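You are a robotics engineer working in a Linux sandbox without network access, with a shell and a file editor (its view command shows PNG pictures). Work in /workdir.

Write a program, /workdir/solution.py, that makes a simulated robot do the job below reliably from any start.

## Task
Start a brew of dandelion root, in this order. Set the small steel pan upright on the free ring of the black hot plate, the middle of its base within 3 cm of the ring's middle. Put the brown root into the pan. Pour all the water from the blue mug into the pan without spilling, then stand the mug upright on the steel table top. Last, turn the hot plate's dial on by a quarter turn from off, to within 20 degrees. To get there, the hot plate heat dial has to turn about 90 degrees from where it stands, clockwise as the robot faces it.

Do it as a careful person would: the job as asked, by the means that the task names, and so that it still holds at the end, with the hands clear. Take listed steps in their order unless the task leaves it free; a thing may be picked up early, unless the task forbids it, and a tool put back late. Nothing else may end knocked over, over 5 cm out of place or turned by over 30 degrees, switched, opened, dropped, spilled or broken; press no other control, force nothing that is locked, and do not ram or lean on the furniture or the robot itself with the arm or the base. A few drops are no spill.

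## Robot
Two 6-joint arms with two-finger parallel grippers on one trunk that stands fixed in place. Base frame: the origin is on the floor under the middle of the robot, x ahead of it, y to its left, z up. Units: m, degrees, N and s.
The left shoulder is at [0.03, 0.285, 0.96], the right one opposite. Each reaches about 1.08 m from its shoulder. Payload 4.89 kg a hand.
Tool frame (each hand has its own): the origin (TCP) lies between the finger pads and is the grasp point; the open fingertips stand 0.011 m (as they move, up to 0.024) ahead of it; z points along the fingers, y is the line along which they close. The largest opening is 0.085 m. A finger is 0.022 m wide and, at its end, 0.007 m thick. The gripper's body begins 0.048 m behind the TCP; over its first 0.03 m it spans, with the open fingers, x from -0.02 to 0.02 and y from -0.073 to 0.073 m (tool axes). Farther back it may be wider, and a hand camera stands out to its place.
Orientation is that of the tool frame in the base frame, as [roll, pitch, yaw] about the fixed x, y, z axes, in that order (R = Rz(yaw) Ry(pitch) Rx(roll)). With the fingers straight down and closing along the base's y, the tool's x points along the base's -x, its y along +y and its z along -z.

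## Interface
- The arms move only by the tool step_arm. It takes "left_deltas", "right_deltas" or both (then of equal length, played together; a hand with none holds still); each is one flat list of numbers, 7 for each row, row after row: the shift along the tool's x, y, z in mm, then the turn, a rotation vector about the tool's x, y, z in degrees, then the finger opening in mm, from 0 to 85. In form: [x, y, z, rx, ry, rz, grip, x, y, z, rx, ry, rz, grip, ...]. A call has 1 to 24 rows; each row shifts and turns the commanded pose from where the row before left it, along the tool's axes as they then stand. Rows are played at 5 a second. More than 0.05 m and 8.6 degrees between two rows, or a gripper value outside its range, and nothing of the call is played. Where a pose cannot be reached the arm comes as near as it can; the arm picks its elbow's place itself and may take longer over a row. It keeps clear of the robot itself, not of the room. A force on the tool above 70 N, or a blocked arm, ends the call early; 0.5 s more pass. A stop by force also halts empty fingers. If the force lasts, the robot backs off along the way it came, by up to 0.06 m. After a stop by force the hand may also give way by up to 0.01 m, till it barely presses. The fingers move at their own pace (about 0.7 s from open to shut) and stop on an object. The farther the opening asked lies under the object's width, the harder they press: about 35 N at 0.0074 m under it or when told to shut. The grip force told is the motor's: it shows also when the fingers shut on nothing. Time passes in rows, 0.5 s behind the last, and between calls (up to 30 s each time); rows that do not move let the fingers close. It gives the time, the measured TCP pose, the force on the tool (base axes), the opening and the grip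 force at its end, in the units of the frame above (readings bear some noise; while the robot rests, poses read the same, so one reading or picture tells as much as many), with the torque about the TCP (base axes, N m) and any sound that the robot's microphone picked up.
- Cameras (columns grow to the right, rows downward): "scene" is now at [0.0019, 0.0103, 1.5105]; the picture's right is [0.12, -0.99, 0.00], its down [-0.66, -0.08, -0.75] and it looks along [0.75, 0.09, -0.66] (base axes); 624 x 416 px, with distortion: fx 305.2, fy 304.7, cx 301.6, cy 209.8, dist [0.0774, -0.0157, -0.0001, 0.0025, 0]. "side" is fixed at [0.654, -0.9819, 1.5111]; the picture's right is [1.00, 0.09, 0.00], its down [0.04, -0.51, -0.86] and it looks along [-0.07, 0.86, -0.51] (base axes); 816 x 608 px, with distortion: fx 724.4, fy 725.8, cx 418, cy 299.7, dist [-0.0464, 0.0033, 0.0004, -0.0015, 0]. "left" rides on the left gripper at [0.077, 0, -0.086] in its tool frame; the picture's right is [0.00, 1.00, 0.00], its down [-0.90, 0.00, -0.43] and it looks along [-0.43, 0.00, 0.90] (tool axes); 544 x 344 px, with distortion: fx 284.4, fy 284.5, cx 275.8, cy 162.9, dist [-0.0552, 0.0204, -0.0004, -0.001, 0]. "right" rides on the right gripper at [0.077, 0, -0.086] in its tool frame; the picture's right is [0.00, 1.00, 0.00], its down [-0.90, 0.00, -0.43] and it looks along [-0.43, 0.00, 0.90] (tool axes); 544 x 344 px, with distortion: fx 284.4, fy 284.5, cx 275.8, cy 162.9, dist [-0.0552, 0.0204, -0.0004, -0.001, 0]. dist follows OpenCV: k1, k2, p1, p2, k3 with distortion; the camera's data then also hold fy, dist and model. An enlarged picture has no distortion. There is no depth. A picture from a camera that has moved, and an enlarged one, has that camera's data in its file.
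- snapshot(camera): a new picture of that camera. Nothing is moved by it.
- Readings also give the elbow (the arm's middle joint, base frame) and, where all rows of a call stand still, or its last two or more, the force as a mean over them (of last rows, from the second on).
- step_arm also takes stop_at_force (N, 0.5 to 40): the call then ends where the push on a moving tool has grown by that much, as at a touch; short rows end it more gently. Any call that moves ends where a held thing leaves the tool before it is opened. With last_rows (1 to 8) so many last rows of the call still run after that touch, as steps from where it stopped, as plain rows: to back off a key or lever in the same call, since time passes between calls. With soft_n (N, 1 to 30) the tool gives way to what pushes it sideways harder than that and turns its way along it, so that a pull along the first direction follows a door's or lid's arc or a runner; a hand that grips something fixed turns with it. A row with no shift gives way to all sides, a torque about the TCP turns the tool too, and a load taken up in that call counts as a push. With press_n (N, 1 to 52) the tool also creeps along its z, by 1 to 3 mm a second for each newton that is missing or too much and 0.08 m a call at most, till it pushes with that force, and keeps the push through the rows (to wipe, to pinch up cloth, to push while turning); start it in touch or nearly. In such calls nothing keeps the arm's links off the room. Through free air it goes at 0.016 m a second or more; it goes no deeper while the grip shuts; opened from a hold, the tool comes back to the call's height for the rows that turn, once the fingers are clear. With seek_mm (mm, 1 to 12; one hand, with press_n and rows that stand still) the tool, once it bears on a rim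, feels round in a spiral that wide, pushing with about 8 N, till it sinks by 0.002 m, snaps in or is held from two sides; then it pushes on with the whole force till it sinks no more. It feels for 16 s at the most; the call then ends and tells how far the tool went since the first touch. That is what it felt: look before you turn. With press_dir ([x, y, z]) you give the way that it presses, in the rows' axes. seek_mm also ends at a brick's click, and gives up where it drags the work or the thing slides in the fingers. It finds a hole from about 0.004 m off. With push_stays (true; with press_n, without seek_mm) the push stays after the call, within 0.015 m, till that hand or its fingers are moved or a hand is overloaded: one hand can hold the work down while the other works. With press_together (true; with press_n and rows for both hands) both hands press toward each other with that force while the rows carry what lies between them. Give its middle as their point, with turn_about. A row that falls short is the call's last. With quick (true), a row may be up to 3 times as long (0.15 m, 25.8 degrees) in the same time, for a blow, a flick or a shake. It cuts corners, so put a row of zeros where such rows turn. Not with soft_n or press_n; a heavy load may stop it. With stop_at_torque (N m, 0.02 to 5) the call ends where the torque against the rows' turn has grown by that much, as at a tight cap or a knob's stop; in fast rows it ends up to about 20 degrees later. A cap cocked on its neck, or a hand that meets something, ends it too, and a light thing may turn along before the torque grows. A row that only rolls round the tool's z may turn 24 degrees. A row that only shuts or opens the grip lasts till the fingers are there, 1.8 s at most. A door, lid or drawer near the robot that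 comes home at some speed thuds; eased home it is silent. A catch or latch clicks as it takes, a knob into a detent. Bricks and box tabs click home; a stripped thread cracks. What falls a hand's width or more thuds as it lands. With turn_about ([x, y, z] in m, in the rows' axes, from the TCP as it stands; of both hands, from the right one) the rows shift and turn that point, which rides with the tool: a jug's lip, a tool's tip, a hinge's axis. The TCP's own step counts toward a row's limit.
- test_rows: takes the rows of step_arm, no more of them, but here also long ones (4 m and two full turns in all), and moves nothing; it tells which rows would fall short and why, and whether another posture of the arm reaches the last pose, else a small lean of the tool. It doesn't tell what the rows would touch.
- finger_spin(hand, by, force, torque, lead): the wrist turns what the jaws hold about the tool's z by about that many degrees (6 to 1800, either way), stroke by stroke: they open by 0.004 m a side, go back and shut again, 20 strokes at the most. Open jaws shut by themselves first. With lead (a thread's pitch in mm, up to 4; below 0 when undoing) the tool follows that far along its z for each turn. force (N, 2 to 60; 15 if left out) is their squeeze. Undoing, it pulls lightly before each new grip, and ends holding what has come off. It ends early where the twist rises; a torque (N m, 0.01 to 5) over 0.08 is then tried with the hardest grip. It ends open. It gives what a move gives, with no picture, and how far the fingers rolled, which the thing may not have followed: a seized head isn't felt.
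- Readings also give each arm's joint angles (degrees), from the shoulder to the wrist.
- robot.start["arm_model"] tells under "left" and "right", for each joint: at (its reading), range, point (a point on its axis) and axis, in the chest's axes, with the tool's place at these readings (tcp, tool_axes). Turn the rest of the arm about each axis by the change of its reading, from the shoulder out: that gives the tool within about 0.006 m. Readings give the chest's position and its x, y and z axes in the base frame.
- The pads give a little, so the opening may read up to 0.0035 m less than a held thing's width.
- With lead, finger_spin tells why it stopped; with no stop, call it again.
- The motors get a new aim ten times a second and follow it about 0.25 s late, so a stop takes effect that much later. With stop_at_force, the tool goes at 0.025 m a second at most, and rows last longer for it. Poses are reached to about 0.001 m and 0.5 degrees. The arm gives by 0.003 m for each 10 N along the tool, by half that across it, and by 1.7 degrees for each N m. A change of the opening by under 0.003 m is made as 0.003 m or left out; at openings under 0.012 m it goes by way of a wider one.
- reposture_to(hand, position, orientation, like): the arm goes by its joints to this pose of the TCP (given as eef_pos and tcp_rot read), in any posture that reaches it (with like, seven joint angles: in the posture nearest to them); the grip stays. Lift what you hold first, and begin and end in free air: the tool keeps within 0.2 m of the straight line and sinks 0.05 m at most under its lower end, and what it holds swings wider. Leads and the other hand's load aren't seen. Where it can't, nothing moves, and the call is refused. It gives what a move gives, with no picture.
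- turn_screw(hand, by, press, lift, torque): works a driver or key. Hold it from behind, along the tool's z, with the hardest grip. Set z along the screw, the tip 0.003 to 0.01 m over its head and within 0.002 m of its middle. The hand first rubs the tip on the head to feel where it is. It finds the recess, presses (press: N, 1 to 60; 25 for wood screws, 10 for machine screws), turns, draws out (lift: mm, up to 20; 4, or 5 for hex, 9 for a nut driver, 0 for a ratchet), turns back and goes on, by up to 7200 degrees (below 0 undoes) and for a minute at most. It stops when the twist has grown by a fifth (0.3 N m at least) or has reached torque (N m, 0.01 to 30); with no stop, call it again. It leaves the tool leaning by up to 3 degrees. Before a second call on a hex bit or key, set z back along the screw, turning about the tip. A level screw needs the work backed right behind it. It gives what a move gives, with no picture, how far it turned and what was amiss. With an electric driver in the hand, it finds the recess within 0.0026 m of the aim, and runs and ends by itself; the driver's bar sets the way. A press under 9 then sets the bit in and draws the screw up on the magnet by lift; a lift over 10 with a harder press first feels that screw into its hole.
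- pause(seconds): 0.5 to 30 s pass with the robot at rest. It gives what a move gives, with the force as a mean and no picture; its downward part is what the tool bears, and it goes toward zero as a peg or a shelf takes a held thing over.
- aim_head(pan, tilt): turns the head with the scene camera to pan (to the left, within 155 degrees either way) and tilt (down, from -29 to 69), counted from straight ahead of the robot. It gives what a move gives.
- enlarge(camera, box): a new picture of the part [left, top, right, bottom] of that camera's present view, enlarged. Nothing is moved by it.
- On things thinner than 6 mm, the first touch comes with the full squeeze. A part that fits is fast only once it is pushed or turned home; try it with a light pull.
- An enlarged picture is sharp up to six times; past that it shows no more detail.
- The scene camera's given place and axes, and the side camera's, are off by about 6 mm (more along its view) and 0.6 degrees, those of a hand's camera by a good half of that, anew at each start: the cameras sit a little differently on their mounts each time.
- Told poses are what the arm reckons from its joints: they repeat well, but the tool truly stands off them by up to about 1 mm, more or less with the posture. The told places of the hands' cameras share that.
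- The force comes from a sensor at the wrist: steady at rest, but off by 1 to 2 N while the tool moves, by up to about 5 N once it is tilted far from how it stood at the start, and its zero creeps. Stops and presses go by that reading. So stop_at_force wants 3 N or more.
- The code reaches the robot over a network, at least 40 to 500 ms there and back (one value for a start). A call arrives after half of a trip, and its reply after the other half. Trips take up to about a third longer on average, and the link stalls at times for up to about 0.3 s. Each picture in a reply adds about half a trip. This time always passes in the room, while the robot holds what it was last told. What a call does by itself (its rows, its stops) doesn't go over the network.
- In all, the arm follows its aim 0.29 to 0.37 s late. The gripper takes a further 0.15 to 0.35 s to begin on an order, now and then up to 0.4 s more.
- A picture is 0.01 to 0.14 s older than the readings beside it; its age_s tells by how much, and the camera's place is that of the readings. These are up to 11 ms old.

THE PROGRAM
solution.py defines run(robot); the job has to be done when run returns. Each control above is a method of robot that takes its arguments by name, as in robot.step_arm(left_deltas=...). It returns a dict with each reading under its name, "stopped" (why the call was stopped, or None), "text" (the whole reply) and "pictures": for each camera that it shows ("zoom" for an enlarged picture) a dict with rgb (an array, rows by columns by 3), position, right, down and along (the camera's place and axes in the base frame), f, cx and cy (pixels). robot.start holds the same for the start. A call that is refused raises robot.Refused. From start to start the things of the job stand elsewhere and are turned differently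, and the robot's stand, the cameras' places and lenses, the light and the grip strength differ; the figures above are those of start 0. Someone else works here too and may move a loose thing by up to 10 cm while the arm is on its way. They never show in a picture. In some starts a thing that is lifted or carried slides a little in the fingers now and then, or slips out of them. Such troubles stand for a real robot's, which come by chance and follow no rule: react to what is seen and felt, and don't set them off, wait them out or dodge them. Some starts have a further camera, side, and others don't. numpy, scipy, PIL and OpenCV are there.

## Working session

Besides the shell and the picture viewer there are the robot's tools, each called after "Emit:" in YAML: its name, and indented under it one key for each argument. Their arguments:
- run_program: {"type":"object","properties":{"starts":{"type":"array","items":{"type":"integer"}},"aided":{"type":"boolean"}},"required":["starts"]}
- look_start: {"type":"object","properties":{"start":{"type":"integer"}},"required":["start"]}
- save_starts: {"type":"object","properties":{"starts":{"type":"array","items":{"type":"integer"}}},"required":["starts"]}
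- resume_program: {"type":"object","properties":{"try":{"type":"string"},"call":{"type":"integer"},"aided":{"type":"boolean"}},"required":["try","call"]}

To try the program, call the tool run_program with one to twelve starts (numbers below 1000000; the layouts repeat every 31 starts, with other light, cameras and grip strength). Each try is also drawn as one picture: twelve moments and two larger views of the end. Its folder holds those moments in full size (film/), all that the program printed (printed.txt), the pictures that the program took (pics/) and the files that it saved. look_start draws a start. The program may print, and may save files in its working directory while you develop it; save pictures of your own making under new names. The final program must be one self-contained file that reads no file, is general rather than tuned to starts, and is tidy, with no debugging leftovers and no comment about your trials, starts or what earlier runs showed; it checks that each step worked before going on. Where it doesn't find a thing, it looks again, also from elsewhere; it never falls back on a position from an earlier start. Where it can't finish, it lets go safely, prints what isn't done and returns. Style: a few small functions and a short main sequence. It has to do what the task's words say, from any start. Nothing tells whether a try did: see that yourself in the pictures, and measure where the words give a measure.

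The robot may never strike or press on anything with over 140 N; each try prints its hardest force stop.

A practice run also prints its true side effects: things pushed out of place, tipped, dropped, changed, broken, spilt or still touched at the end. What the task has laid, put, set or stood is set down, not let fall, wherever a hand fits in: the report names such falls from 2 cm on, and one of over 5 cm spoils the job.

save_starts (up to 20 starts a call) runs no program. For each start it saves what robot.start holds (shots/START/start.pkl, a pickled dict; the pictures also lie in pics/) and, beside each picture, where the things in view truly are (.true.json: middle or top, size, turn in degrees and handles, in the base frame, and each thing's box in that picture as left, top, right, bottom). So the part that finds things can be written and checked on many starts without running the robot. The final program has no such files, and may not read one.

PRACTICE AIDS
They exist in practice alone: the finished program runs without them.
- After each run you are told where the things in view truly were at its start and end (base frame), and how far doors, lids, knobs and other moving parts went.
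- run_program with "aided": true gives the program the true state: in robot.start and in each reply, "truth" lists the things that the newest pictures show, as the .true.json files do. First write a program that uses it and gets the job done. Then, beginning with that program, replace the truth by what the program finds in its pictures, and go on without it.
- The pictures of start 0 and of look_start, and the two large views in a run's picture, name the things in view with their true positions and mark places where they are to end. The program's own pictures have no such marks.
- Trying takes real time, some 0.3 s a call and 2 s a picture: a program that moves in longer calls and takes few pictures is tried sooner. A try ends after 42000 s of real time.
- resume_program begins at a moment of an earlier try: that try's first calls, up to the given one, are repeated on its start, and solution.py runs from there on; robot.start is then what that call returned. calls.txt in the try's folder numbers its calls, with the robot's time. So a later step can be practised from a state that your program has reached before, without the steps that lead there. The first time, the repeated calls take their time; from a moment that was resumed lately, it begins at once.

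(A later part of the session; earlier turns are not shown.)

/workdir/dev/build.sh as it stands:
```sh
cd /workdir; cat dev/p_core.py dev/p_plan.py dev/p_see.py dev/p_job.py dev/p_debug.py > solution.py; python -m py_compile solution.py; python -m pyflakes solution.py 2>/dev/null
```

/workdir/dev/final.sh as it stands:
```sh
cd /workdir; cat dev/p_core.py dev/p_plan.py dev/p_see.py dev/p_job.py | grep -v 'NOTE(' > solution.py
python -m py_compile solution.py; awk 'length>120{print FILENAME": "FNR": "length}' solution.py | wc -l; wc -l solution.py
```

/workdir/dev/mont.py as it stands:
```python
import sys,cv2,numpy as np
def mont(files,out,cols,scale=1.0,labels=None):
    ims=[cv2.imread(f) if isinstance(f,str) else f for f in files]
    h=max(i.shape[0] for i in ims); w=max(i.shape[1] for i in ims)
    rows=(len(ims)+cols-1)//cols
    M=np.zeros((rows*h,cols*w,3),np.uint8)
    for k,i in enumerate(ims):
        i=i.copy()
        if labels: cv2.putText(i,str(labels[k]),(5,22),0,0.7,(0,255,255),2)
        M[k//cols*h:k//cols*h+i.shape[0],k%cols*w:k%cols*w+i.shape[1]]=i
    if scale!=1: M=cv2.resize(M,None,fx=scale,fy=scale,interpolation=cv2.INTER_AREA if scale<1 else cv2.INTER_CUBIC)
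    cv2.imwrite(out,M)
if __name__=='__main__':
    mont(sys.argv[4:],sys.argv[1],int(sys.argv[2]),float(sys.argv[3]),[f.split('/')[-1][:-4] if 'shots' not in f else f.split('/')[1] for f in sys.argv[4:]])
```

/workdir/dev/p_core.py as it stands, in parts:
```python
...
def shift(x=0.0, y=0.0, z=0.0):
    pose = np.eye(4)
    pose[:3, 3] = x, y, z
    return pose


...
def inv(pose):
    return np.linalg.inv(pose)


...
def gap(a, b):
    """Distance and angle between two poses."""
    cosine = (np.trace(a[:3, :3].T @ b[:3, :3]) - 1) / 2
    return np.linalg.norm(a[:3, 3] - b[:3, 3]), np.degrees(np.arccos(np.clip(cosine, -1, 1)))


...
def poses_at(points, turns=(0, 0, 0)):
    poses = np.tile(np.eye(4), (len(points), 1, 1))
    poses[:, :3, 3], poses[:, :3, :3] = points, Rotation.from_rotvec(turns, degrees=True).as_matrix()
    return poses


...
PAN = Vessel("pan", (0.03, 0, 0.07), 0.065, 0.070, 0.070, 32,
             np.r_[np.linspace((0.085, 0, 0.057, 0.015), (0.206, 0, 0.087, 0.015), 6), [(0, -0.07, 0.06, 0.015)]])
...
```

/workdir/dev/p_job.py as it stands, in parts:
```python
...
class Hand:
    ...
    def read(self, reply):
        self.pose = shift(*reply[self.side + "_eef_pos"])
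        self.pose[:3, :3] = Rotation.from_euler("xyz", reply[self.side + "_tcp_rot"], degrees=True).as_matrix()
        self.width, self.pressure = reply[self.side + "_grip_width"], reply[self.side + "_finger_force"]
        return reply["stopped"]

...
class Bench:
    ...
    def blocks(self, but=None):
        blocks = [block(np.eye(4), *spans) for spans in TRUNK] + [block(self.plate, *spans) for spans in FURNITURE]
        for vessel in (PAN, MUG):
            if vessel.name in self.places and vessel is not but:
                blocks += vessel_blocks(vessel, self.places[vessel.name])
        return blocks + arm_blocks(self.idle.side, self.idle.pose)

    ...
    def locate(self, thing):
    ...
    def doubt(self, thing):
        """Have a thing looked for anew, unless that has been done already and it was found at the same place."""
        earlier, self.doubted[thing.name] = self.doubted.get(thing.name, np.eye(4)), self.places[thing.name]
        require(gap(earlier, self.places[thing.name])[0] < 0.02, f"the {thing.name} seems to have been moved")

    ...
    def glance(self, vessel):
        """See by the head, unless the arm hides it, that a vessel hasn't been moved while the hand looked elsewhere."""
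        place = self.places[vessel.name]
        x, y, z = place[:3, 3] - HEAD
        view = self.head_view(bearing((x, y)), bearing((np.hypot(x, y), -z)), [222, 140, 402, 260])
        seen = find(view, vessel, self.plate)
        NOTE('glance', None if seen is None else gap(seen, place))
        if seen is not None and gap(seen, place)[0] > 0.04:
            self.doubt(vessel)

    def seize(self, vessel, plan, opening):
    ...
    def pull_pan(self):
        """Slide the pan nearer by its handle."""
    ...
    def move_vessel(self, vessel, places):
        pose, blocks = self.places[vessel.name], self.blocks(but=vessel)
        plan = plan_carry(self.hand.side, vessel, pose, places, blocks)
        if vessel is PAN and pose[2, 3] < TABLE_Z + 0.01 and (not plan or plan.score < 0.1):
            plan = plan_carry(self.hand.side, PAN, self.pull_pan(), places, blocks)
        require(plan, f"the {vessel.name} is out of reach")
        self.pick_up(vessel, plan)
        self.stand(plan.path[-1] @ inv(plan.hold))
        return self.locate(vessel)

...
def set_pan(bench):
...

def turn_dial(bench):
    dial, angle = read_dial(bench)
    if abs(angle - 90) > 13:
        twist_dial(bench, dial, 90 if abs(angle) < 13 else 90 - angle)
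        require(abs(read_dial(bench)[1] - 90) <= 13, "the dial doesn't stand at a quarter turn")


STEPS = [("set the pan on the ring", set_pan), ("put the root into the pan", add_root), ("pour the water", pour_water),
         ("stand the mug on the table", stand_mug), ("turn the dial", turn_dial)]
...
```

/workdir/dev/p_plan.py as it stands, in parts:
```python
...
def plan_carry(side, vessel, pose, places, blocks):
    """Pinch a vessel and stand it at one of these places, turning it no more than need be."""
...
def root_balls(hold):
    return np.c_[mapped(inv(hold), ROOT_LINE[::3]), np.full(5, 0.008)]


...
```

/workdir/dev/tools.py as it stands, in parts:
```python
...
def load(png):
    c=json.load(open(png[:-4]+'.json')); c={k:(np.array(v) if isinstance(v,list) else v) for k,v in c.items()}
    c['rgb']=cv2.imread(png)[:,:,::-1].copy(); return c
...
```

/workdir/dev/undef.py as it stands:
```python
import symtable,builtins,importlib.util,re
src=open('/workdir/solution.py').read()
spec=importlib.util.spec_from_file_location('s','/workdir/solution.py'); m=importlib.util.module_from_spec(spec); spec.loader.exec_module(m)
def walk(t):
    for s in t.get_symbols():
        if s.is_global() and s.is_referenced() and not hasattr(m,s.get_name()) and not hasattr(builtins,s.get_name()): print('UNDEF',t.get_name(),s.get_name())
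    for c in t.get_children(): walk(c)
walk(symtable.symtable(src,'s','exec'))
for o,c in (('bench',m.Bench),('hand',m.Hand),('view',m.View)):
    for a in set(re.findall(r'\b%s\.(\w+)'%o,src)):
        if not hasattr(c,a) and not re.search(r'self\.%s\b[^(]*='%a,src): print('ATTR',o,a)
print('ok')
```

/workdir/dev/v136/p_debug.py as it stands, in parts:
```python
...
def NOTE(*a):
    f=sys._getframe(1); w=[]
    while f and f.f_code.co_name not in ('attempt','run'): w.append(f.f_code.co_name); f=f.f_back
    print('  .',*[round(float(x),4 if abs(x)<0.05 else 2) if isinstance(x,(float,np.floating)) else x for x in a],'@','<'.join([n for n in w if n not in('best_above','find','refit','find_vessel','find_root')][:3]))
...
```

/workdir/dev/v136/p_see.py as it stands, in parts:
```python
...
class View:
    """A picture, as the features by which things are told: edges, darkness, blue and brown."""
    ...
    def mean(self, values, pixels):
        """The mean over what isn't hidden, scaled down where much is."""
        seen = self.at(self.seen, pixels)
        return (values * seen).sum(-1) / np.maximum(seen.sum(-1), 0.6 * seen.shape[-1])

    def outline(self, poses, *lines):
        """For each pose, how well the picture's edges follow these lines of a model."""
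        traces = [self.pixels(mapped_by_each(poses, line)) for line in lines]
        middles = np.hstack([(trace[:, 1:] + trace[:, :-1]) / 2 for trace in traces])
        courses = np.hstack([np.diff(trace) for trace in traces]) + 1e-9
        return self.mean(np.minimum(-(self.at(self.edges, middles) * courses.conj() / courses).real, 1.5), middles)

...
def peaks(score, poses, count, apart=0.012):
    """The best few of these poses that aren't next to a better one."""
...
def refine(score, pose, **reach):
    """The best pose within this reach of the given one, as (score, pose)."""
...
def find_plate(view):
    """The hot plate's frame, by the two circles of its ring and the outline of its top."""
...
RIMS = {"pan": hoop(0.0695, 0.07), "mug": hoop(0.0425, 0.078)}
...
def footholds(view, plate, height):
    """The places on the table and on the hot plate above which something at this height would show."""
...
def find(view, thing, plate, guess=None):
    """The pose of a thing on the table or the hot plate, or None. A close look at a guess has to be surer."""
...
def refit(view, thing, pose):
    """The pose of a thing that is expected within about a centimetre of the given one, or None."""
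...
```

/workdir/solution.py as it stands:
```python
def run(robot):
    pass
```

View /workdir/dev/gl.png

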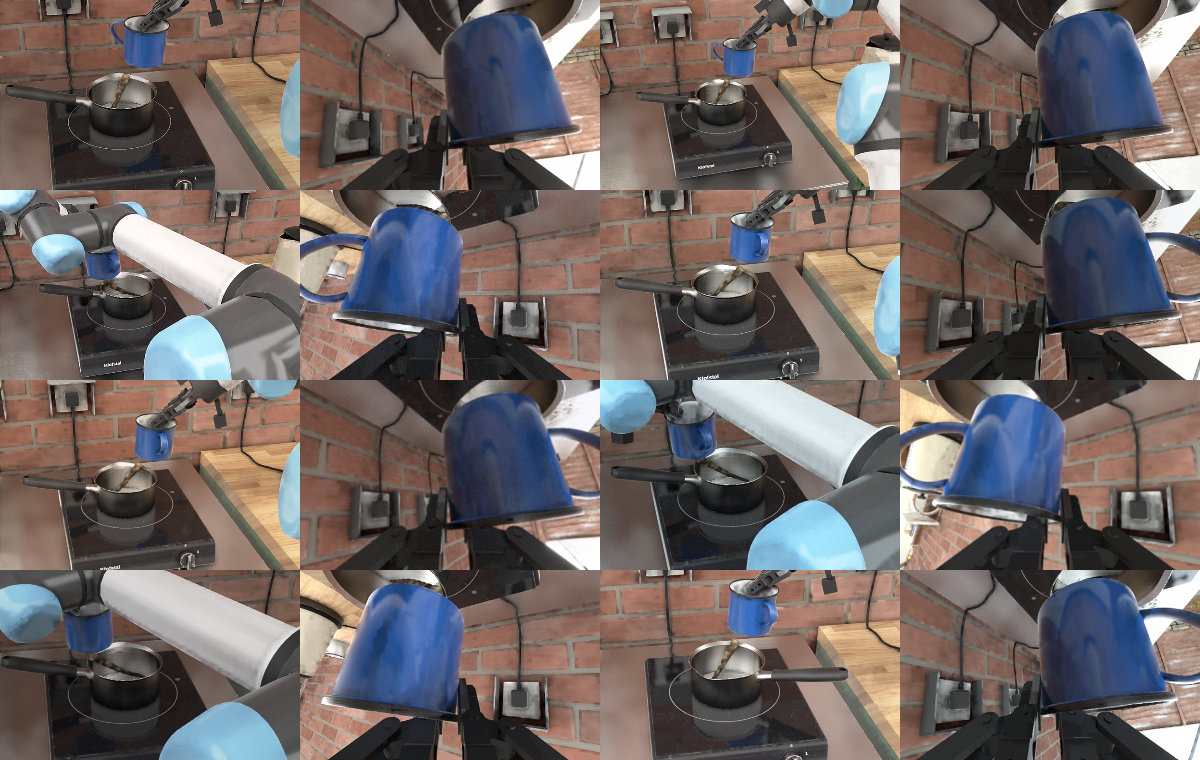

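```bash
cd /workdir; sh dev/final.sh; cat > dev/e_glance.py <<'EOF'
import sys,glob,os,json,cv2,numpy as np
sys.path.insert(0,'/workdir'); sys.path.insert(0,'/workdir/dev')
import solution as S
from tools import load
for d in sorted(glob.glob('/workdir/runs/13[56]_*')):
    P=sorted(p for p in glob.glob(d+'/pics/*.png') if not os.path.basename(p).startswith('000'))
    z=[i for i,p in enumerate(P) if 'zoom' in p]
    last=max(i for i,p in enumerate(P) if 'zoom' not in p)
    g=[i for i in z if i<last]
    g=max(g)
    if g==0: continue
    plate=None
    for p in P[1:6]:
        if 'zoom' in p: continue
        plate=S.find_plate(S.View(load(p),0.085))
        if plate is not None: break
    pan=None
    for p in P[g-1::-1]:
        if 'zoom' in p: continue
        pan=S.find(S.View(load(p),0.085),S.PAN,plate)
        if pan is not None and pan[2,3]>0.95: break
    v=S.View(load(P[g]))
    a=S.find(v,S.PAN,plate); b=S.find(v,S.PAN,plate,pan)
    rim=lambda poses: v.outline(poses,S.RIMS['pan'])
    fits=sorted([S.refine(rim,pose,x=0.005,y=0.005) for pose in S.peaks(rim,S.poses_at(S.footholds(v,plate,0.07)),8)],key=S.first,reverse=True)
    r=S.refit(v,S.PAN,pan)
    f=lambda q: None if q is None else round(S.gap(q,pan)[0],3)
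    print(d[-8:],f(a),f(b),f(r),[(round(s,2),f(q)) for s,q in fits[:3]],flush=True)
EOF
python dev/e_glance.py
```

```text
0
1225 solution.py
start200 None None 0.019 [(np.float64(0.65), np.float64(0.03)), (np.float64(0.54), np.float64(0.134)), (np.float64(0.53), np.float64(0.121))]
start201 0.017 0.017 0.012 [(np.float64(0.93), np.float64(0.017)), (np.float64(0.57), np.float64(0.026)), (np.float64(0.56), np.float64(0.269))]
start202 None None 0.012 [(np.float64(0.79), np.float64(0.019)), (np.float64(0.79), np.float64(0.012)), (np.float64(0.75), np.float64(0.052))]
start203 0.016 0.016 0.011 [(np.float64(0.9), np.float64(0.016)), (np.float64(0.61), np.float64(0.129)), (np.float64(0.56), np.float64(0.144))]
start204 0.002 0.002 0.013 [(np.float64(0.93), np.float64(0.002)), (np.float64(0.69), np.float64(0.013)), (np.float64(0.68), np.float64(0.011))]
start205 0.007 0.007 0.008 [(np.float64(0.97), np.float64(0.007)), (np.float64(0.68), np.float64(0.107)), (np.float64(0.66), np.float64(0.191))]
start206 0.006 0.006 0.009 [(np.float64(1.13), np.float64(0.006)), (np.float64(0.64), np.float64(0.093)), (np.float64(0.58), np.float64(0.008))]
start207 0.013 0.013 0.011 [(np.float64(0.97), np.float64(0.013)), (np.float64(0.68), np.float64(0.0)), (np.float64(0.61), np.float64(0.053))]
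start208 None None 0.016 [(np.float64(0.78), np.float64(0.024)), (np.float64(0.62), np.float64(0.034)), (np.float64(0.57), np.float64(0.018))]
start209 0.031 0.031 0.019 [(np.float64(0.86), np.float64(0.031)), (np.float64(0.65), np.float64(0.026)), (np.float64(0.64), np.float64(0.025))]
start210 0.019 0.019 0.013 [(np.float64(1.05), np.float64(0.019)), (np.float64(0.67), np.float64(0.027)), (np.float64(0.62), np.float64(0.038))]
start211 None None 0.014 [(np.float64(0.83), np.float64(0.023)), (np.float64(0.56), np.float64(0.118)), (np.float64(0.55), np.float64(0.132))]
start212 None None 0.013 [(np.float64(0.83), np.float64(0.012)), (np.float64(0.76), np.float64(0.015)), (np.float64(0.68), np.float64(0.005))]
start213 None None None [(np.float64(0.51), np.float64(0.178)), (np.float64(0.48), np.float64(0.173)), (np.float64(0.43), np.float64(0.2))]
start214 None 0.013 0.009 [(np.float64(0.89), np.float64(0.013)), (np.float64(0.67), np.float64(0.009)), (np.float64(0.62), np.float64(0.102))]
start215 None None 0.004 [(np.float64(0.65), np.float64(0.005)), (np.float64(0.58), np.float64(0.1)), (np.float64(0.57), np.float64(0.1))]
start216 0.024 0.024 0.016 [(np.float64(0.88), np.float64(0.024)), (np.float64(0.64), np.float64(0.015)), (np.float64(0.56), np.float64(0.064))]
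start217 0.014 0.014 0.012 [(np.float64(0.89), np.float64(0.014)), (np.float64(0.64), np.float64(0.014)), (np.float64(0.6), np.float64(0.148))]
start227 0.017 0.017 0.016 [(np.float64(1.02), np.float64(0.017)), (np.float64(0.59), np.float64(0.146)), (np.float64(0.56), np.float64(0.129))]
start228 0.023 0.023 0.012 [(np.float64(0.88), np.float64(0.023)), (np.float64(0.63), np.float64(0.036)), (np.float64(0.62), np.float64(0.026))]
start229 0.015 0.015 0.009 [(np.float64(0.93), np.float64(0.015)), (np.float64(0.63), np.float64(0.127)), (np.float64(0.59), np.float64(0.115))]
start230 None None 0.016 [(np.float64(0.84), np.float64(0.026)), (np.float64(0.68), np.float64(0.029)), (np.float64(0.59), np.float64(0.08))]
start231 None None 0.005 [(np.float64(0.6), np.float64(0.376)), (np.float64(0.57), np.float64(0.123)), (np.float64(0.57), np.float64(0.267))]
```

```bash
cd /workdir; cat > dev/e_glance2.py <<'EOF'
import sys,glob,os,json,cv2,numpy as np
sys.path.insert(0,'/workdir'); sys.path.insert(0,'/workdir/dev')
import solution as S
from tools import load
rng=np.random.default_rng(0); tot={}
for d in sorted(glob.glob('/workdir/runs/13[56]_*')):
    P=sorted(p for p in glob.glob(d+'/pics/*.png') if not os.path.basename(p).startswith('000'))
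    z=[i for i,p in enumerate(P) if 'zoom' in p]
    last=max(i for i,p in enumerate(P) if 'zoom' not in p)
    g=max(i for i in z if i<last)
    if g==0: continue
    plate=None
    for p in P[1:6]:
        if 'zoom' in p: continue
        plate=S.find_plate(S.View(load(p),0.085))
        if plate is not None: break
    pan=None
    for p in P[g-1::-1]:
        if 'zoom' in p: continue
        pan=S.find(S.View(load(p),0.085),S.PAN,plate)
        if pan is not None and pan[2,3]>0.95: break
    v=S.View(load(P[g]))
    a=S.find(v,S.PAN,plate); out=[]
    for r in (0.03,0.045,0.06,0.09):
        n=m=0
        for k in range(8):
            q=S.shift(r*np.cos(k*np.pi/4),r*np.sin(k*np.pi/4))@pan
            n+=S.refit(v,S.PAN,q) is None; m+= a is not None and S.gap(a,q)[0]>0.04
        out.append((n,int(m))); tot.setdefault(r,[]).append((n/8,m/8))
    print(d[-8:],out,flush=True)
print({r:np.mean(x,0).round(2) for r,x in tot.items()})
EOF
python dev/e_glance2.py; python - <<'EOF'
import cv2,glob,os,numpy as np
ims=[]
for s in (213,231,200,215):
    d=glob.glob('/workdir/runs/13[56]_start%d'%s)[0]
    P=sorted(p for p in glob.glob(d+'/pics/*.png') if not os.path.basename(p).startswith('000'))
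    z=[i for i,p in enumerate(P) if 'zoom' in p]; last=max(i for i,p in enumerate(P) if 'zoom' not in p)
    ims.append(cv2.resize(cv2.imread(P[max(i for i in z if i<last)]),(420,280)))
cv2.imwrite('/workdir/dev/gl2.png',np.vstack([np.hstack(ims[:2]),np.hstack(ims[2:])]))
EOF
```

```text
start200 [(6, 0), (6, 0), (7, 0), (8, 0)]
start201 [(6, 3), (8, 5), (8, 8), (8, 8)]
start202 [(4, 0), (6, 0), (8, 0), (8, 0)]
start203 [(5, 3), (7, 5), (8, 8), (8, 8)]
start204 [(4, 0), (7, 8), (8, 8), (8, 8)]
start205 [(6, 0), (8, 6), (8, 8), (8, 8)]
start206 [(6, 0), (8, 7), (8, 8), (8, 8)]
start207 [(5, 2), (8, 6), (8, 8), (8, 8)]
start208 [(6, 0), (6, 0), (8, 0), (8, 0)]
start209 [(5, 4), (6, 5), (8, 6), (8, 8)]
start210 [(5, 3), (7, 5), (8, 8), (8, 8)]
start211 [(5, 0), (7, 0), (8, 0), (7, 0)]
start212 [(4, 0), (6, 0), (8, 0), (8, 0)]
start213 [(8, 0), (8, 0), (8, 0), (8, 0)]
start214 [(4, 0), (7, 0), (8, 0), (8, 0)]
start215 [(3, 0), (7, 0), (8, 0), (8, 0)]
start216 [(6, 4), (7, 6), (8, 7), (8, 8)]
start217 [(4, 3), (8, 5), (8, 8), (8, 8)]
start227 [(6, 3), (7, 5), (8, 8), (8, 8)]
start228 [(5, 4), (6, 6), (8, 7), (8, 8)]
start229 [(6, 2), (8, 6), (8, 8), (8, 8)]
start230 [(6, 0), (6, 0), (8, 0), (8, 0)]
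start231 [(5, 0), (8, 0), (8, 0), (8, 0)]
{0.03: array([0.65, 0.17]), 0.045: array([0.88, 0.41]), 0.06: array([0.99, 0.54]), 0.09: array([0.99, 0.57])}
```

View /workdir/dev/gl2.png

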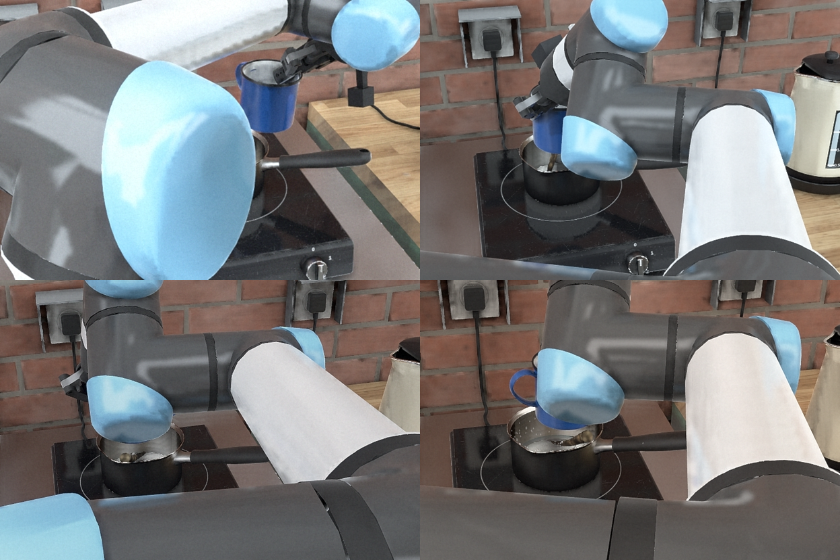

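```bash
cd /workdir; python - <<'EOF'
p='dev/p_job.py'; s=open(p).read()
def rep(a,b):
    global s
    assert s.count(a)==1,a
    s=s.replace(a,b)
rep('''        """See by the head, unless the arm hides it, that a vessel hasn't been moved while the hand looked elsewhere."""
''','''        """See by the head that a vessel hasn't been moved while the hand looked elsewhere."""
''')
rep('''        seen = find(view, vessel, self.plate)
        NOTE('glance', None if seen is None else gap(seen, place))
        if seen is not None and gap(seen, place)[0] > 0.04:
            self.doubt(vessel)
''','''        if refit(view, vessel, place) is None:
            self.doubt(vessel)
''')
rep('''f"the {thing.name} seems to have been moved")''','''f"I can't see the {thing.name} where it was")''')
rep('''        pose, blocks = self.places[vessel.name], self.blocks(but=vessel)
        plan = plan_carry(self.hand.side, vessel, pose, places, blocks)
''','''        pose, blocks, shape = self.places[vessel.name], self.blocks(but=vessel), vessel
        if vessel is PAN and self.root_in_pan is not None:
            shape = PAN._replace(parts=np.r_[PAN.parts, root_balls(inv(self.root_in_pan))])
        plan = plan_carry(self.hand.side, shape, pose, places, blocks)
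''')
rep('''plan = plan_carry(self.hand.side, PAN, self.pull_pan(), places, blocks)''','''plan = plan_carry(self.hand.side, shape, self.pull_pan(), places, blocks)''')
rep('''def turn_dial(bench):
    dial, angle''','''def turn_dial(bench):
    set_pan(bench)
    dial, angle''')
open(p,'w').write(s)
EOF
sh dev/build.sh; cat >> solution.py <<'EOF'

def shove(bench):
    bench.locate(PAN)
    rng = np.random.default_rng(int(abs(bench.plate[0, 3]) * 1e4)); a = rng.uniform(0, 6.28)
    bench.move_vessel(PAN, [shift(0.05 * np.cos(a), 0.05 * np.sin(a)) @ bench.places["pan"]])
STEPS.insert(4, ("shove", shove))
EOF
python dev/undef.py | head
```

```text
UNDEF top y
UNDEF top z
UNDEF top r
UNDEF top side
UNDEF top a
UNDEF top b
ok
```

Emit:
run_program:
  starts: [213,200,201]
  aided: true

```text
start 213: the program ran to its end; ended at 339 s after 150 calls; force stops 0; side effects: none; picture: runs/145_start213/film.png
truly, at the start (base frame, m): milk pan middle [0.534, 0.679, 0.949], turned -135.0 degrees; hot plate top [0.718, 0.435, 0.965], turned -45.0 degrees; dandelion root middle [0.458, 0.304, 0.908], turned 137.0 degrees; enamel mug middle [0.308, 0.541, 0.94], turned 135.0 degrees; cooking table top top [0.477, 0.689, 0.9], turned -45.0 degrees; hot plate heat dial middle [0.635, 0.24, 0.937], turned to 210.0 degrees (shut 210.0, open 0.0); mini oven door middle [0.147, 0.838, 1.043], turned to -0.0 degrees (shut 0.0, open 88.0); mini oven temperature dial middle [0.293, 0.673, 1.092], turned to -0.0 degrees (shut 0.0, open 270.0); mini oven timer dial middle [0.293, 0.673, 0.994], turned to -0.0 degrees (shut 0.0, open 270.0)
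truly, at the end (base frame, m): milk pan middle [0.732, 0.359, 1.014], turned -76.0 degrees; hot plate top [0.718, 0.435, 0.965], turned -45.0 degrees; dandelion root middle [0.722, 0.447, 1.004], turned 149.0 degrees; pan top [0.717, 0.432, 0.97], turned -76.0 degrees; enamel mug middle [0.399, 0.528, 0.94], turned 82.0 degrees; cooking table top top [0.477, 0.689, 0.9], turned -45.0 degrees; hot plate heat dial middle [0.635, 0.24, 0.937], turned to 120.2 degrees (shut 210.0, open 0.0); mini oven temperature dial middle [0.293, 0.673, 1.092], turned to -0.0 degrees (shut 0.0, open 270.0); mini oven timer dial middle [0.293, 0.673, 0.994], turned to -0.0 degrees (shut 0.0, open 270.0); mini oven door middle [0.147, 0.838, 1.043], turned to -0.0 degrees (shut 0.0, open 88.0)
truly, parts that move: hot plate heat dial turns from 210 (shut) to 0 (open) degrees: 210 at the start, 120.2 to 210 on the way, 120.2 at the end; mini oven door turns from 0 (shut) to 88 (open) degrees: -0 at the start, -0 to -0 on the way, -0 at the end; mini oven temperature dial turns from 0 (shut) to 270 (open) degrees: -0 at the start, -0 to -0 on the way, -0 at the end; mini oven timer dial turns from 0 (shut) to 270 (open) degrees: -0 at the start, -0 to -0 on the way, -0 at the end; kettle lid turns from 0 (shut) to 82 (open) degrees: -0 at the start, -0 to -0 on the way, -0 at the end
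I can't see the pan where it was. I'll try again.

start 200: the program ran to its end; ended at 289 s after 134 calls; force stops 0; side effects: none; picture: runs/145_start200/film.png
truly, at the start (base frame, m): milk pan middle [0.716, -0.569, 0.949], turned 135.0 degrees; hot plate top [0.471, -0.753, 0.965], turned -135.0 degrees; dandelion root middle [0.439, -0.434, 0.908], turned 10.0 degrees; enamel mug middle [0.679, -0.197, 0.94], turned -124.0 degrees; cooking table top top [0.724, -0.512, 0.9], turned -135.0 degrees; hot plate heat dial middle [0.275, -0.67, 0.937], turned to 210.0 degrees (shut 210.0, open 0.0); hot plate middle [0.456, -0.739, 0.932], turned -135.0 degrees; mini oven temperature dial middle [0.708, -0.328, 1.092], turned to -0.0 degrees (shut 0.0, open 270.0)
truly, at the end (base frame, m): milk pan middle [0.397, -0.76, 1.014], turned -168.0 degrees; hot plate top [0.471, -0.752, 0.965], turned -135.0 degrees; dandelion root middle [0.475, -0.744, 1.0], turned 106.0 degrees; pan top [0.471, -0.748, 0.97], turned -168.0 degrees; enamel mug middle [0.536, -0.441, 0.94], turned -160.0 degrees; cooking table top top [0.724, -0.512, 0.9], turned -135.0 degrees; hot plate heat dial middle [0.276, -0.668, 0.937], turned to 120.8 degrees (shut 210.0, open 0.0); hot plate middle [0.457, -0.737, 0.932], turned -135.0 degrees
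truly, parts that move: hot plate heat dial turns from 210 (shut) to 0 (open) degrees: 210 at the start, 120.8 to 210 on the way, 120.8 at the end; mini oven temperature dial turns from 0 (shut) to 270 (open) degrees: -0 at the start, -0 to -0 on the way, -0 at the end; mini oven timer dial turns from 0 (shut) to 270 (open) degrees: -0 at the start, -0 to -0 on the way, -0 at the end; mini oven door turns from 0 (shut) to 88 (open) degrees: -0 at the start, -0 to -0 on the way, -0 at the end

start 201: the program ran to its end; ended at 305 s after 133 calls; force stops 0; side effects: none; picture: runs/145_start201/film.png
truly, at the start (base frame, m): milk pan middle [0.819, 0.11, 0.949], turned 180.0 degrees; hot plate top [0.815, -0.15, 0.965], turned -90.0 degrees; dandelion root middle [0.576, 0.185, 0.908], turned 131.0 degrees; enamel mug middle [0.598, 0.328, 0.94], turned 42.0 degrees; cooking table top top [0.824, 0.2, 0.9], turned -90.0 degrees; hot plate heat dial middle [0.619, -0.23, 0.937], turned to 210.0 degrees (shut 210.0, open 0.0); mini oven temperature dial middle [0.683, 0.318, 1.092], turned to -0.0 degrees (shut 0.0, open 270.0); mini oven timer dial middle [0.683, 0.318, 0.994], turned to -0.0 degrees (shut 0.0, open 270.0); hot plate middle [0.795, -0.15, 0.932], turned -90.0 degrees
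truly, at the end (base frame, m): milk pan middle [0.817, -0.073, 1.014], turned 90.0 degrees; hot plate top [0.815, -0.15, 0.965], turned -90.0 degrees; dandelion root middle [0.822, -0.137, 1.002], turned -38.0 degrees; pan top [0.814, -0.148, 0.97], turned 90.0 degrees; enamel mug middle [0.66, 0.143, 0.94], turned 38.0 degrees; cooking table top top [0.824, 0.2, 0.9], turned -90.0 degrees; hot plate heat dial middle [0.618, -0.229, 0.937], turned to 119.3 degrees (shut 210.0, open 0.0)
truly, parts that move: hot plate heat dial turns from 210 (shut) to 0 (open) degrees: 210 at the start, 119.3 to 210 on the way, 119.3 at the end; mini oven temperature dial turns from 0 (shut) to 270 (open) degrees: -0 at the start, -0 to -0 on the way, -0 at the end; mini oven timer dial turns from 0 (shut) to 270 (open) degrees: -0 at the start, -0 to -0 on the way, -0 at the end; mini oven door turns from 0 (shut) to 88 (open) degrees: -0 at the start, -0 to -0 on the way, -0 at the end; kettle lid turns from 0 (shut) to 82 (open) degrees: -0 at the start, -0 to -0 on the way, -0 at the end; kettle switch turns from 0 (shut) to 14 (open) degrees: 0 at the start, 0 to 0 on the way, 0 at the end
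```

```bash
cd /workdir; for s in 213 200 201; do echo == $s; grep -v "^  \. fit\|^  \. pan\|^  \. mug [0-9]" runs/145_start$s/debug.txt | tail -32 | cut -c1-170; done
```

```text
== 213
      truth dandelion root (0.725, 0.451, 1.004, 146, 94) at play<squeeze<seize<pick_up<move_vessel<shove
  . pinched 0.0077 22.1 @ seize<pick_up<move_vessel
      truth milk pan (0.73, 0.359, 1.044, -79, 1) at play<move<pick_up<move_vessel<shove
      truth dandelion root (0.726, 0.45, 1.036, 146, 96) at play<move<pick_up<move_vessel<shove
      truth milk pan (0.718, 0.406, 1.094, -79, 3) at play<move<go<carry<stand<move_vessel<shove
      truth dandelion root (0.715, 0.497, 1.088, 146, 98) at play<move<go<carry<stand<move_vessel<shove
      truth milk pan (0.719, 0.406, 1.014, -79, 3) at play<feel<stand<move_vessel<shove
      truth dandelion root (0.716, 0.497, 1.007, 146, 97) at play<feel<stand<move_vessel<shove
  . stood at [ 0.0005 -0.0003 -0.0001] 0.0065 @ stand<move_vessel<shove
      truth milk pan (0.72, 0.408, 1.014, -79, 0) at play<squeeze<release<stand<move_vessel<shove
      truth dandelion root (0.716, 0.498, 1.004, 145, 95) at play<squeeze<release<stand<move_vessel<shove
  = pan 0.029 0.040 0.965 -125 err 0 1 -1
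  = pan 0.030 0.040 0.965 -125 err -0 1 -1
  . pinched 0.0077 21.6 @ seize<pick_up<move_vessel
      truth milk pan (0.718, 0.405, 1.044, -82, 2) at play<move<pick_up<move_vessel<set_pan<turn_dial
      truth dandelion root (0.718, 0.495, 1.037, 144, 98) at play<move<pick_up<move_vessel<set_pan<turn_dial
      truth milk pan (0.732, 0.356, 1.093, -77, 3) at play<move<go<carry<stand<move_vessel<set_pan<turn_dial
      truth dandelion root (0.724, 0.445, 1.087, 149, 99) at play<move<go<carry<stand<move_vessel<set_pan<turn_dial
      truth milk pan (0.731, 0.358, 1.014, -77, 3) at play<feel<stand<move_vessel<set_pan<turn_dial
      truth dandelion root (0.723, 0.446, 1.007, 149, 99) at play<feel<stand<move_vessel<set_pan<turn_dial
  . stood at [-0.0006  0.0011 -0.0002] 0.0065 @ stand<move_vessel<set_pan
      truth milk pan (0.732, 0.359, 1.014, -76, 0) at play<squeeze<release<stand<move_vessel<set_pan<turn_dial
      truth dandelion root (0.722, 0.447, 1.004, 149, 97) at play<squeeze<release<stand<move_vessel<set_pan<turn_dial
  = pan -0.001 -0.000 0.965 -121 err -0 0 -0
  . dial [-0.      0.002  -0.0001] -3.0 @ read_dial<turn_dial
  . centred [-0.0002 -0.0004  0.0001] 0.29 0.0332 @ twist_dial<turn_dial
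  . centred [ 0.0002  0.0003 -0.0004] 0.26 0.0332 @ twist_dial<turn_dial
  . centred [ 0.0002  0.0006 -0.0003] 0.36 0.0332 @ twist_dial<turn_dial
    145 play<move<twist_dial<turn_dial ['heard: click']
  . dial [ 0.      0.0018 -0.    ] 90.25 @ read_dial<turn_dial
The brew is started.
calls 150 clock 339.4
== 200
  . pinched 0.0076 35.8 @ seize<pick_up<move_vessel
      truth milk pan (0.399, -0.762, 1.043, -166, 2) at play<move<pick_up<move_vessel<shove
      truth dandelion root (0.48, -0.741, 1.03, 115, 117) at play<move<pick_up<move_vessel<shove
      truth milk pan (0.395, -0.813, 1.094, -166, 3) at play<move<go<carry<stand<move_vessel<shove
      truth dandelion root (0.477, -0.793, 1.082, 115, 115) at play<move<go<carry<stand<move_vessel<shove
      truth milk pan (0.396, -0.813, 1.014, -166, 3) at play<feel<stand<move_vessel<shove
      truth dandelion root (0.477, -0.794, 1.002, 113, 109) at play<feel<stand<move_vessel<shove
  . stood at [ 0.0006 -0.0004  0.0001] 0.0067 @ stand<move_vessel<shove
      truth milk pan (0.398, -0.814, 1.014, -166, 0) at play<squeeze<release<stand<move_vessel<shove
      truth dandelion root (0.477, -0.793, 0.999, 112, 104) at play<squeeze<release<stand<move_vessel<shove
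  = pan 0.033 -0.039 0.965 -121 err 4 1 -0
  = pan 0.033 -0.039 0.965 -121 err 4 -0 -0
      truth dandelion root (0.477, -0.794, 1.0, 111, 100) at play<squeeze<seize<pick_up<move_vessel<set_pan<turn_dial
  . pinched 0.0073 36.6 @ seize<pick_up<move_vessel
      truth milk pan (0.395, -0.813, 1.044, -169, 2) at play<move<pick_up<move_vessel<set_pan<turn_dial
      truth dandelion root (0.475, -0.798, 1.033, 108, 90) at play<move<pick_up<move_vessel<set_pan<turn_dial
      truth milk pan (0.395, -0.762, 1.095, -168, 3) at play<move<go<carry<stand<move_vessel<set_pan<turn_dial
      truth dandelion root (0.475, -0.746, 1.084, 109, 88) at play<move<go<carry<stand<move_vessel<set_pan<turn_dial
      truth milk pan (0.396, -0.761, 1.014, -168, 3) at play<feel<stand<move_vessel<set_pan<turn_dial
      truth dandelion root (0.475, -0.746, 1.003, 108, 86) at play<feel<stand<move_vessel<set_pan<turn_dial
  . stood at [ 0.0009  0.0002 -0.0013] 0.0059 @ stand<move_vessel<set_pan
      truth milk pan (0.397, -0.762, 1.014, -168, 0) at play<squeeze<release<stand<move_vessel<set_pan<turn_dial
      truth dandelion root (0.475, -0.745, 1.0, 107, 84) at play<squeeze<release<stand<move_vessel<set_pan<turn_dial
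  = pan -0.002 -0.004 0.965 -123 err 4 0 0
  . dial [ 0.      0.0017 -0.    ] 4.86 @ read_dial<turn_dial
  . centred [-0.0002 -0.0039 -0.0011] 0.56 0.0333 @ twist_dial<turn_dial
  . centred [-0.0003 -0.0021 -0.0011] 0.35 0.0333 @ twist_dial<turn_dial
  . centred [ 0.0003 -0.0014 -0.001 ] 0.07 0.0328 @ twist_dial<turn_dial
    129 play<move<twist_dial<turn_dial ['heard: click']
  . dial [0.     0.0052 0.0008] 89.13 @ read_dial<turn_dial
The brew is started.
calls 134 clock 289.4
== 201
      truth milk pan (0.823, -0.072, 1.05, 87, 2) at play<move<pick_up<move_vessel<shove
      truth dandelion root (0.826, -0.134, 1.036, -41, 78) at play<move<pick_up<move_vessel<shove
      truth milk pan (0.868, -0.059, 1.102, 88, 3) at play<move<go<carry<stand<move_vessel<shove
      truth dandelion root (0.871, -0.121, 1.087, -41, 77) at play<move<go<carry<stand<move_vessel<shove
      truth milk pan (0.869, -0.059, 1.021, 88, 3) at play<feel<stand<move_vessel<shove
      truth dandelion root (0.871, -0.122, 1.006, -41, 77) at play<feel<stand<move_vessel<shove
  . stood at [ 0.0005 -0.0005 -0.0009] 0.0063 @ stand<move_vessel<shove
      truth milk pan (0.869, -0.059, 1.014, 88, 0) at play<squeeze<release<stand<move_vessel<shove
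      truth dandelion root (0.871, -0.122, 1.003, -40, 78) at play<squeeze<release<stand<move_vessel<shove
  = pan 0.049 0.014 0.965 88 err 1 -2 -0
  = pan 0.050 0.014 0.965 88 err 1 -2 -0
      truth milk pan (0.875, -0.057, 1.014, 85, 0) at play<squeeze<seize<pick_up<move_vessel<set_pan<turn_dial
      truth dandelion root (0.875, -0.121, 1.003, -43, 75) at play<squeeze<seize<pick_up<move_vessel<set_pan<turn_dial
  . pinched 0.0059 34.8 @ seize<pick_up<move_vessel
      truth milk pan (0.876, -0.059, 1.048, 85, 2) at play<move<pick_up<move_vessel<set_pan<turn_dial
      truth dandelion root (0.876, -0.122, 1.035, -44, 74) at play<move<pick_up<move_vessel<set_pan<turn_dial
      truth milk pan (0.82, -0.074, 1.103, 90, 3) at play<move<go<carry<stand<move_vessel<set_pan<turn_dial
      truth dandelion root (0.825, -0.137, 1.087, -40, 75) at play<move<go<carry<stand<move_vessel<set_pan<turn_dial
      truth milk pan (0.817, -0.074, 1.021, 91, 3) at play<feel<stand<move_vessel<set_pan<turn_dial
      truth dandelion root (0.823, -0.137, 1.006, -39, 75) at play<feel<stand<move_vessel<set_pan<turn_dial
  . stood at [-0.0014  0.0002 -0.0007] 0.0048 @ stand<move_vessel<set_pan
      truth milk pan (0.818, -0.073, 1.014, 90, 0) at play<squeeze<release<stand<move_vessel<set_pan<turn_dial
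      truth dandelion root (0.823, -0.137, 1.003, -38, 78) at play<squeeze<release<stand<move_vessel<set_pan<turn_dial
  = pan -0.002 0.001 0.965 90 err 2 1 0
  . dial [0.     0.001  0.0009] -2.25 @ read_dial<turn_dial
  . centred [ 0.0002 -0.0017 -0.0007] 0.37 0.0333 @ twist_dial<turn_dial
  . centred [-0.0001 -0.0016 -0.0004] 0.15 0.0333 @ twist_dial<turn_dial
  . centred [-0.0002 -0.0014 -0.0004] 0.19 0.0333 @ twist_dial<turn_dial
    128 play<move<twist_dial<turn_dial ['heard: click']
  . dial [ 0.      0.0007 -0.0003] 91.0 @ read_dial<turn_dial
The brew is started.
calls 133 clock 304.5
```

```bash
cd /workdir; sh dev/final.sh; python dev/undef.py | grep -v "UNDEF top"; grep -n "NOTE\|shove\|truth\|open(" solution.py; cp solution.py dev/final_146.py; mkdir -p dev/v146; cp dev/p_*.py dev/v146/
```

```text
0
1227 solution.py
ok
```

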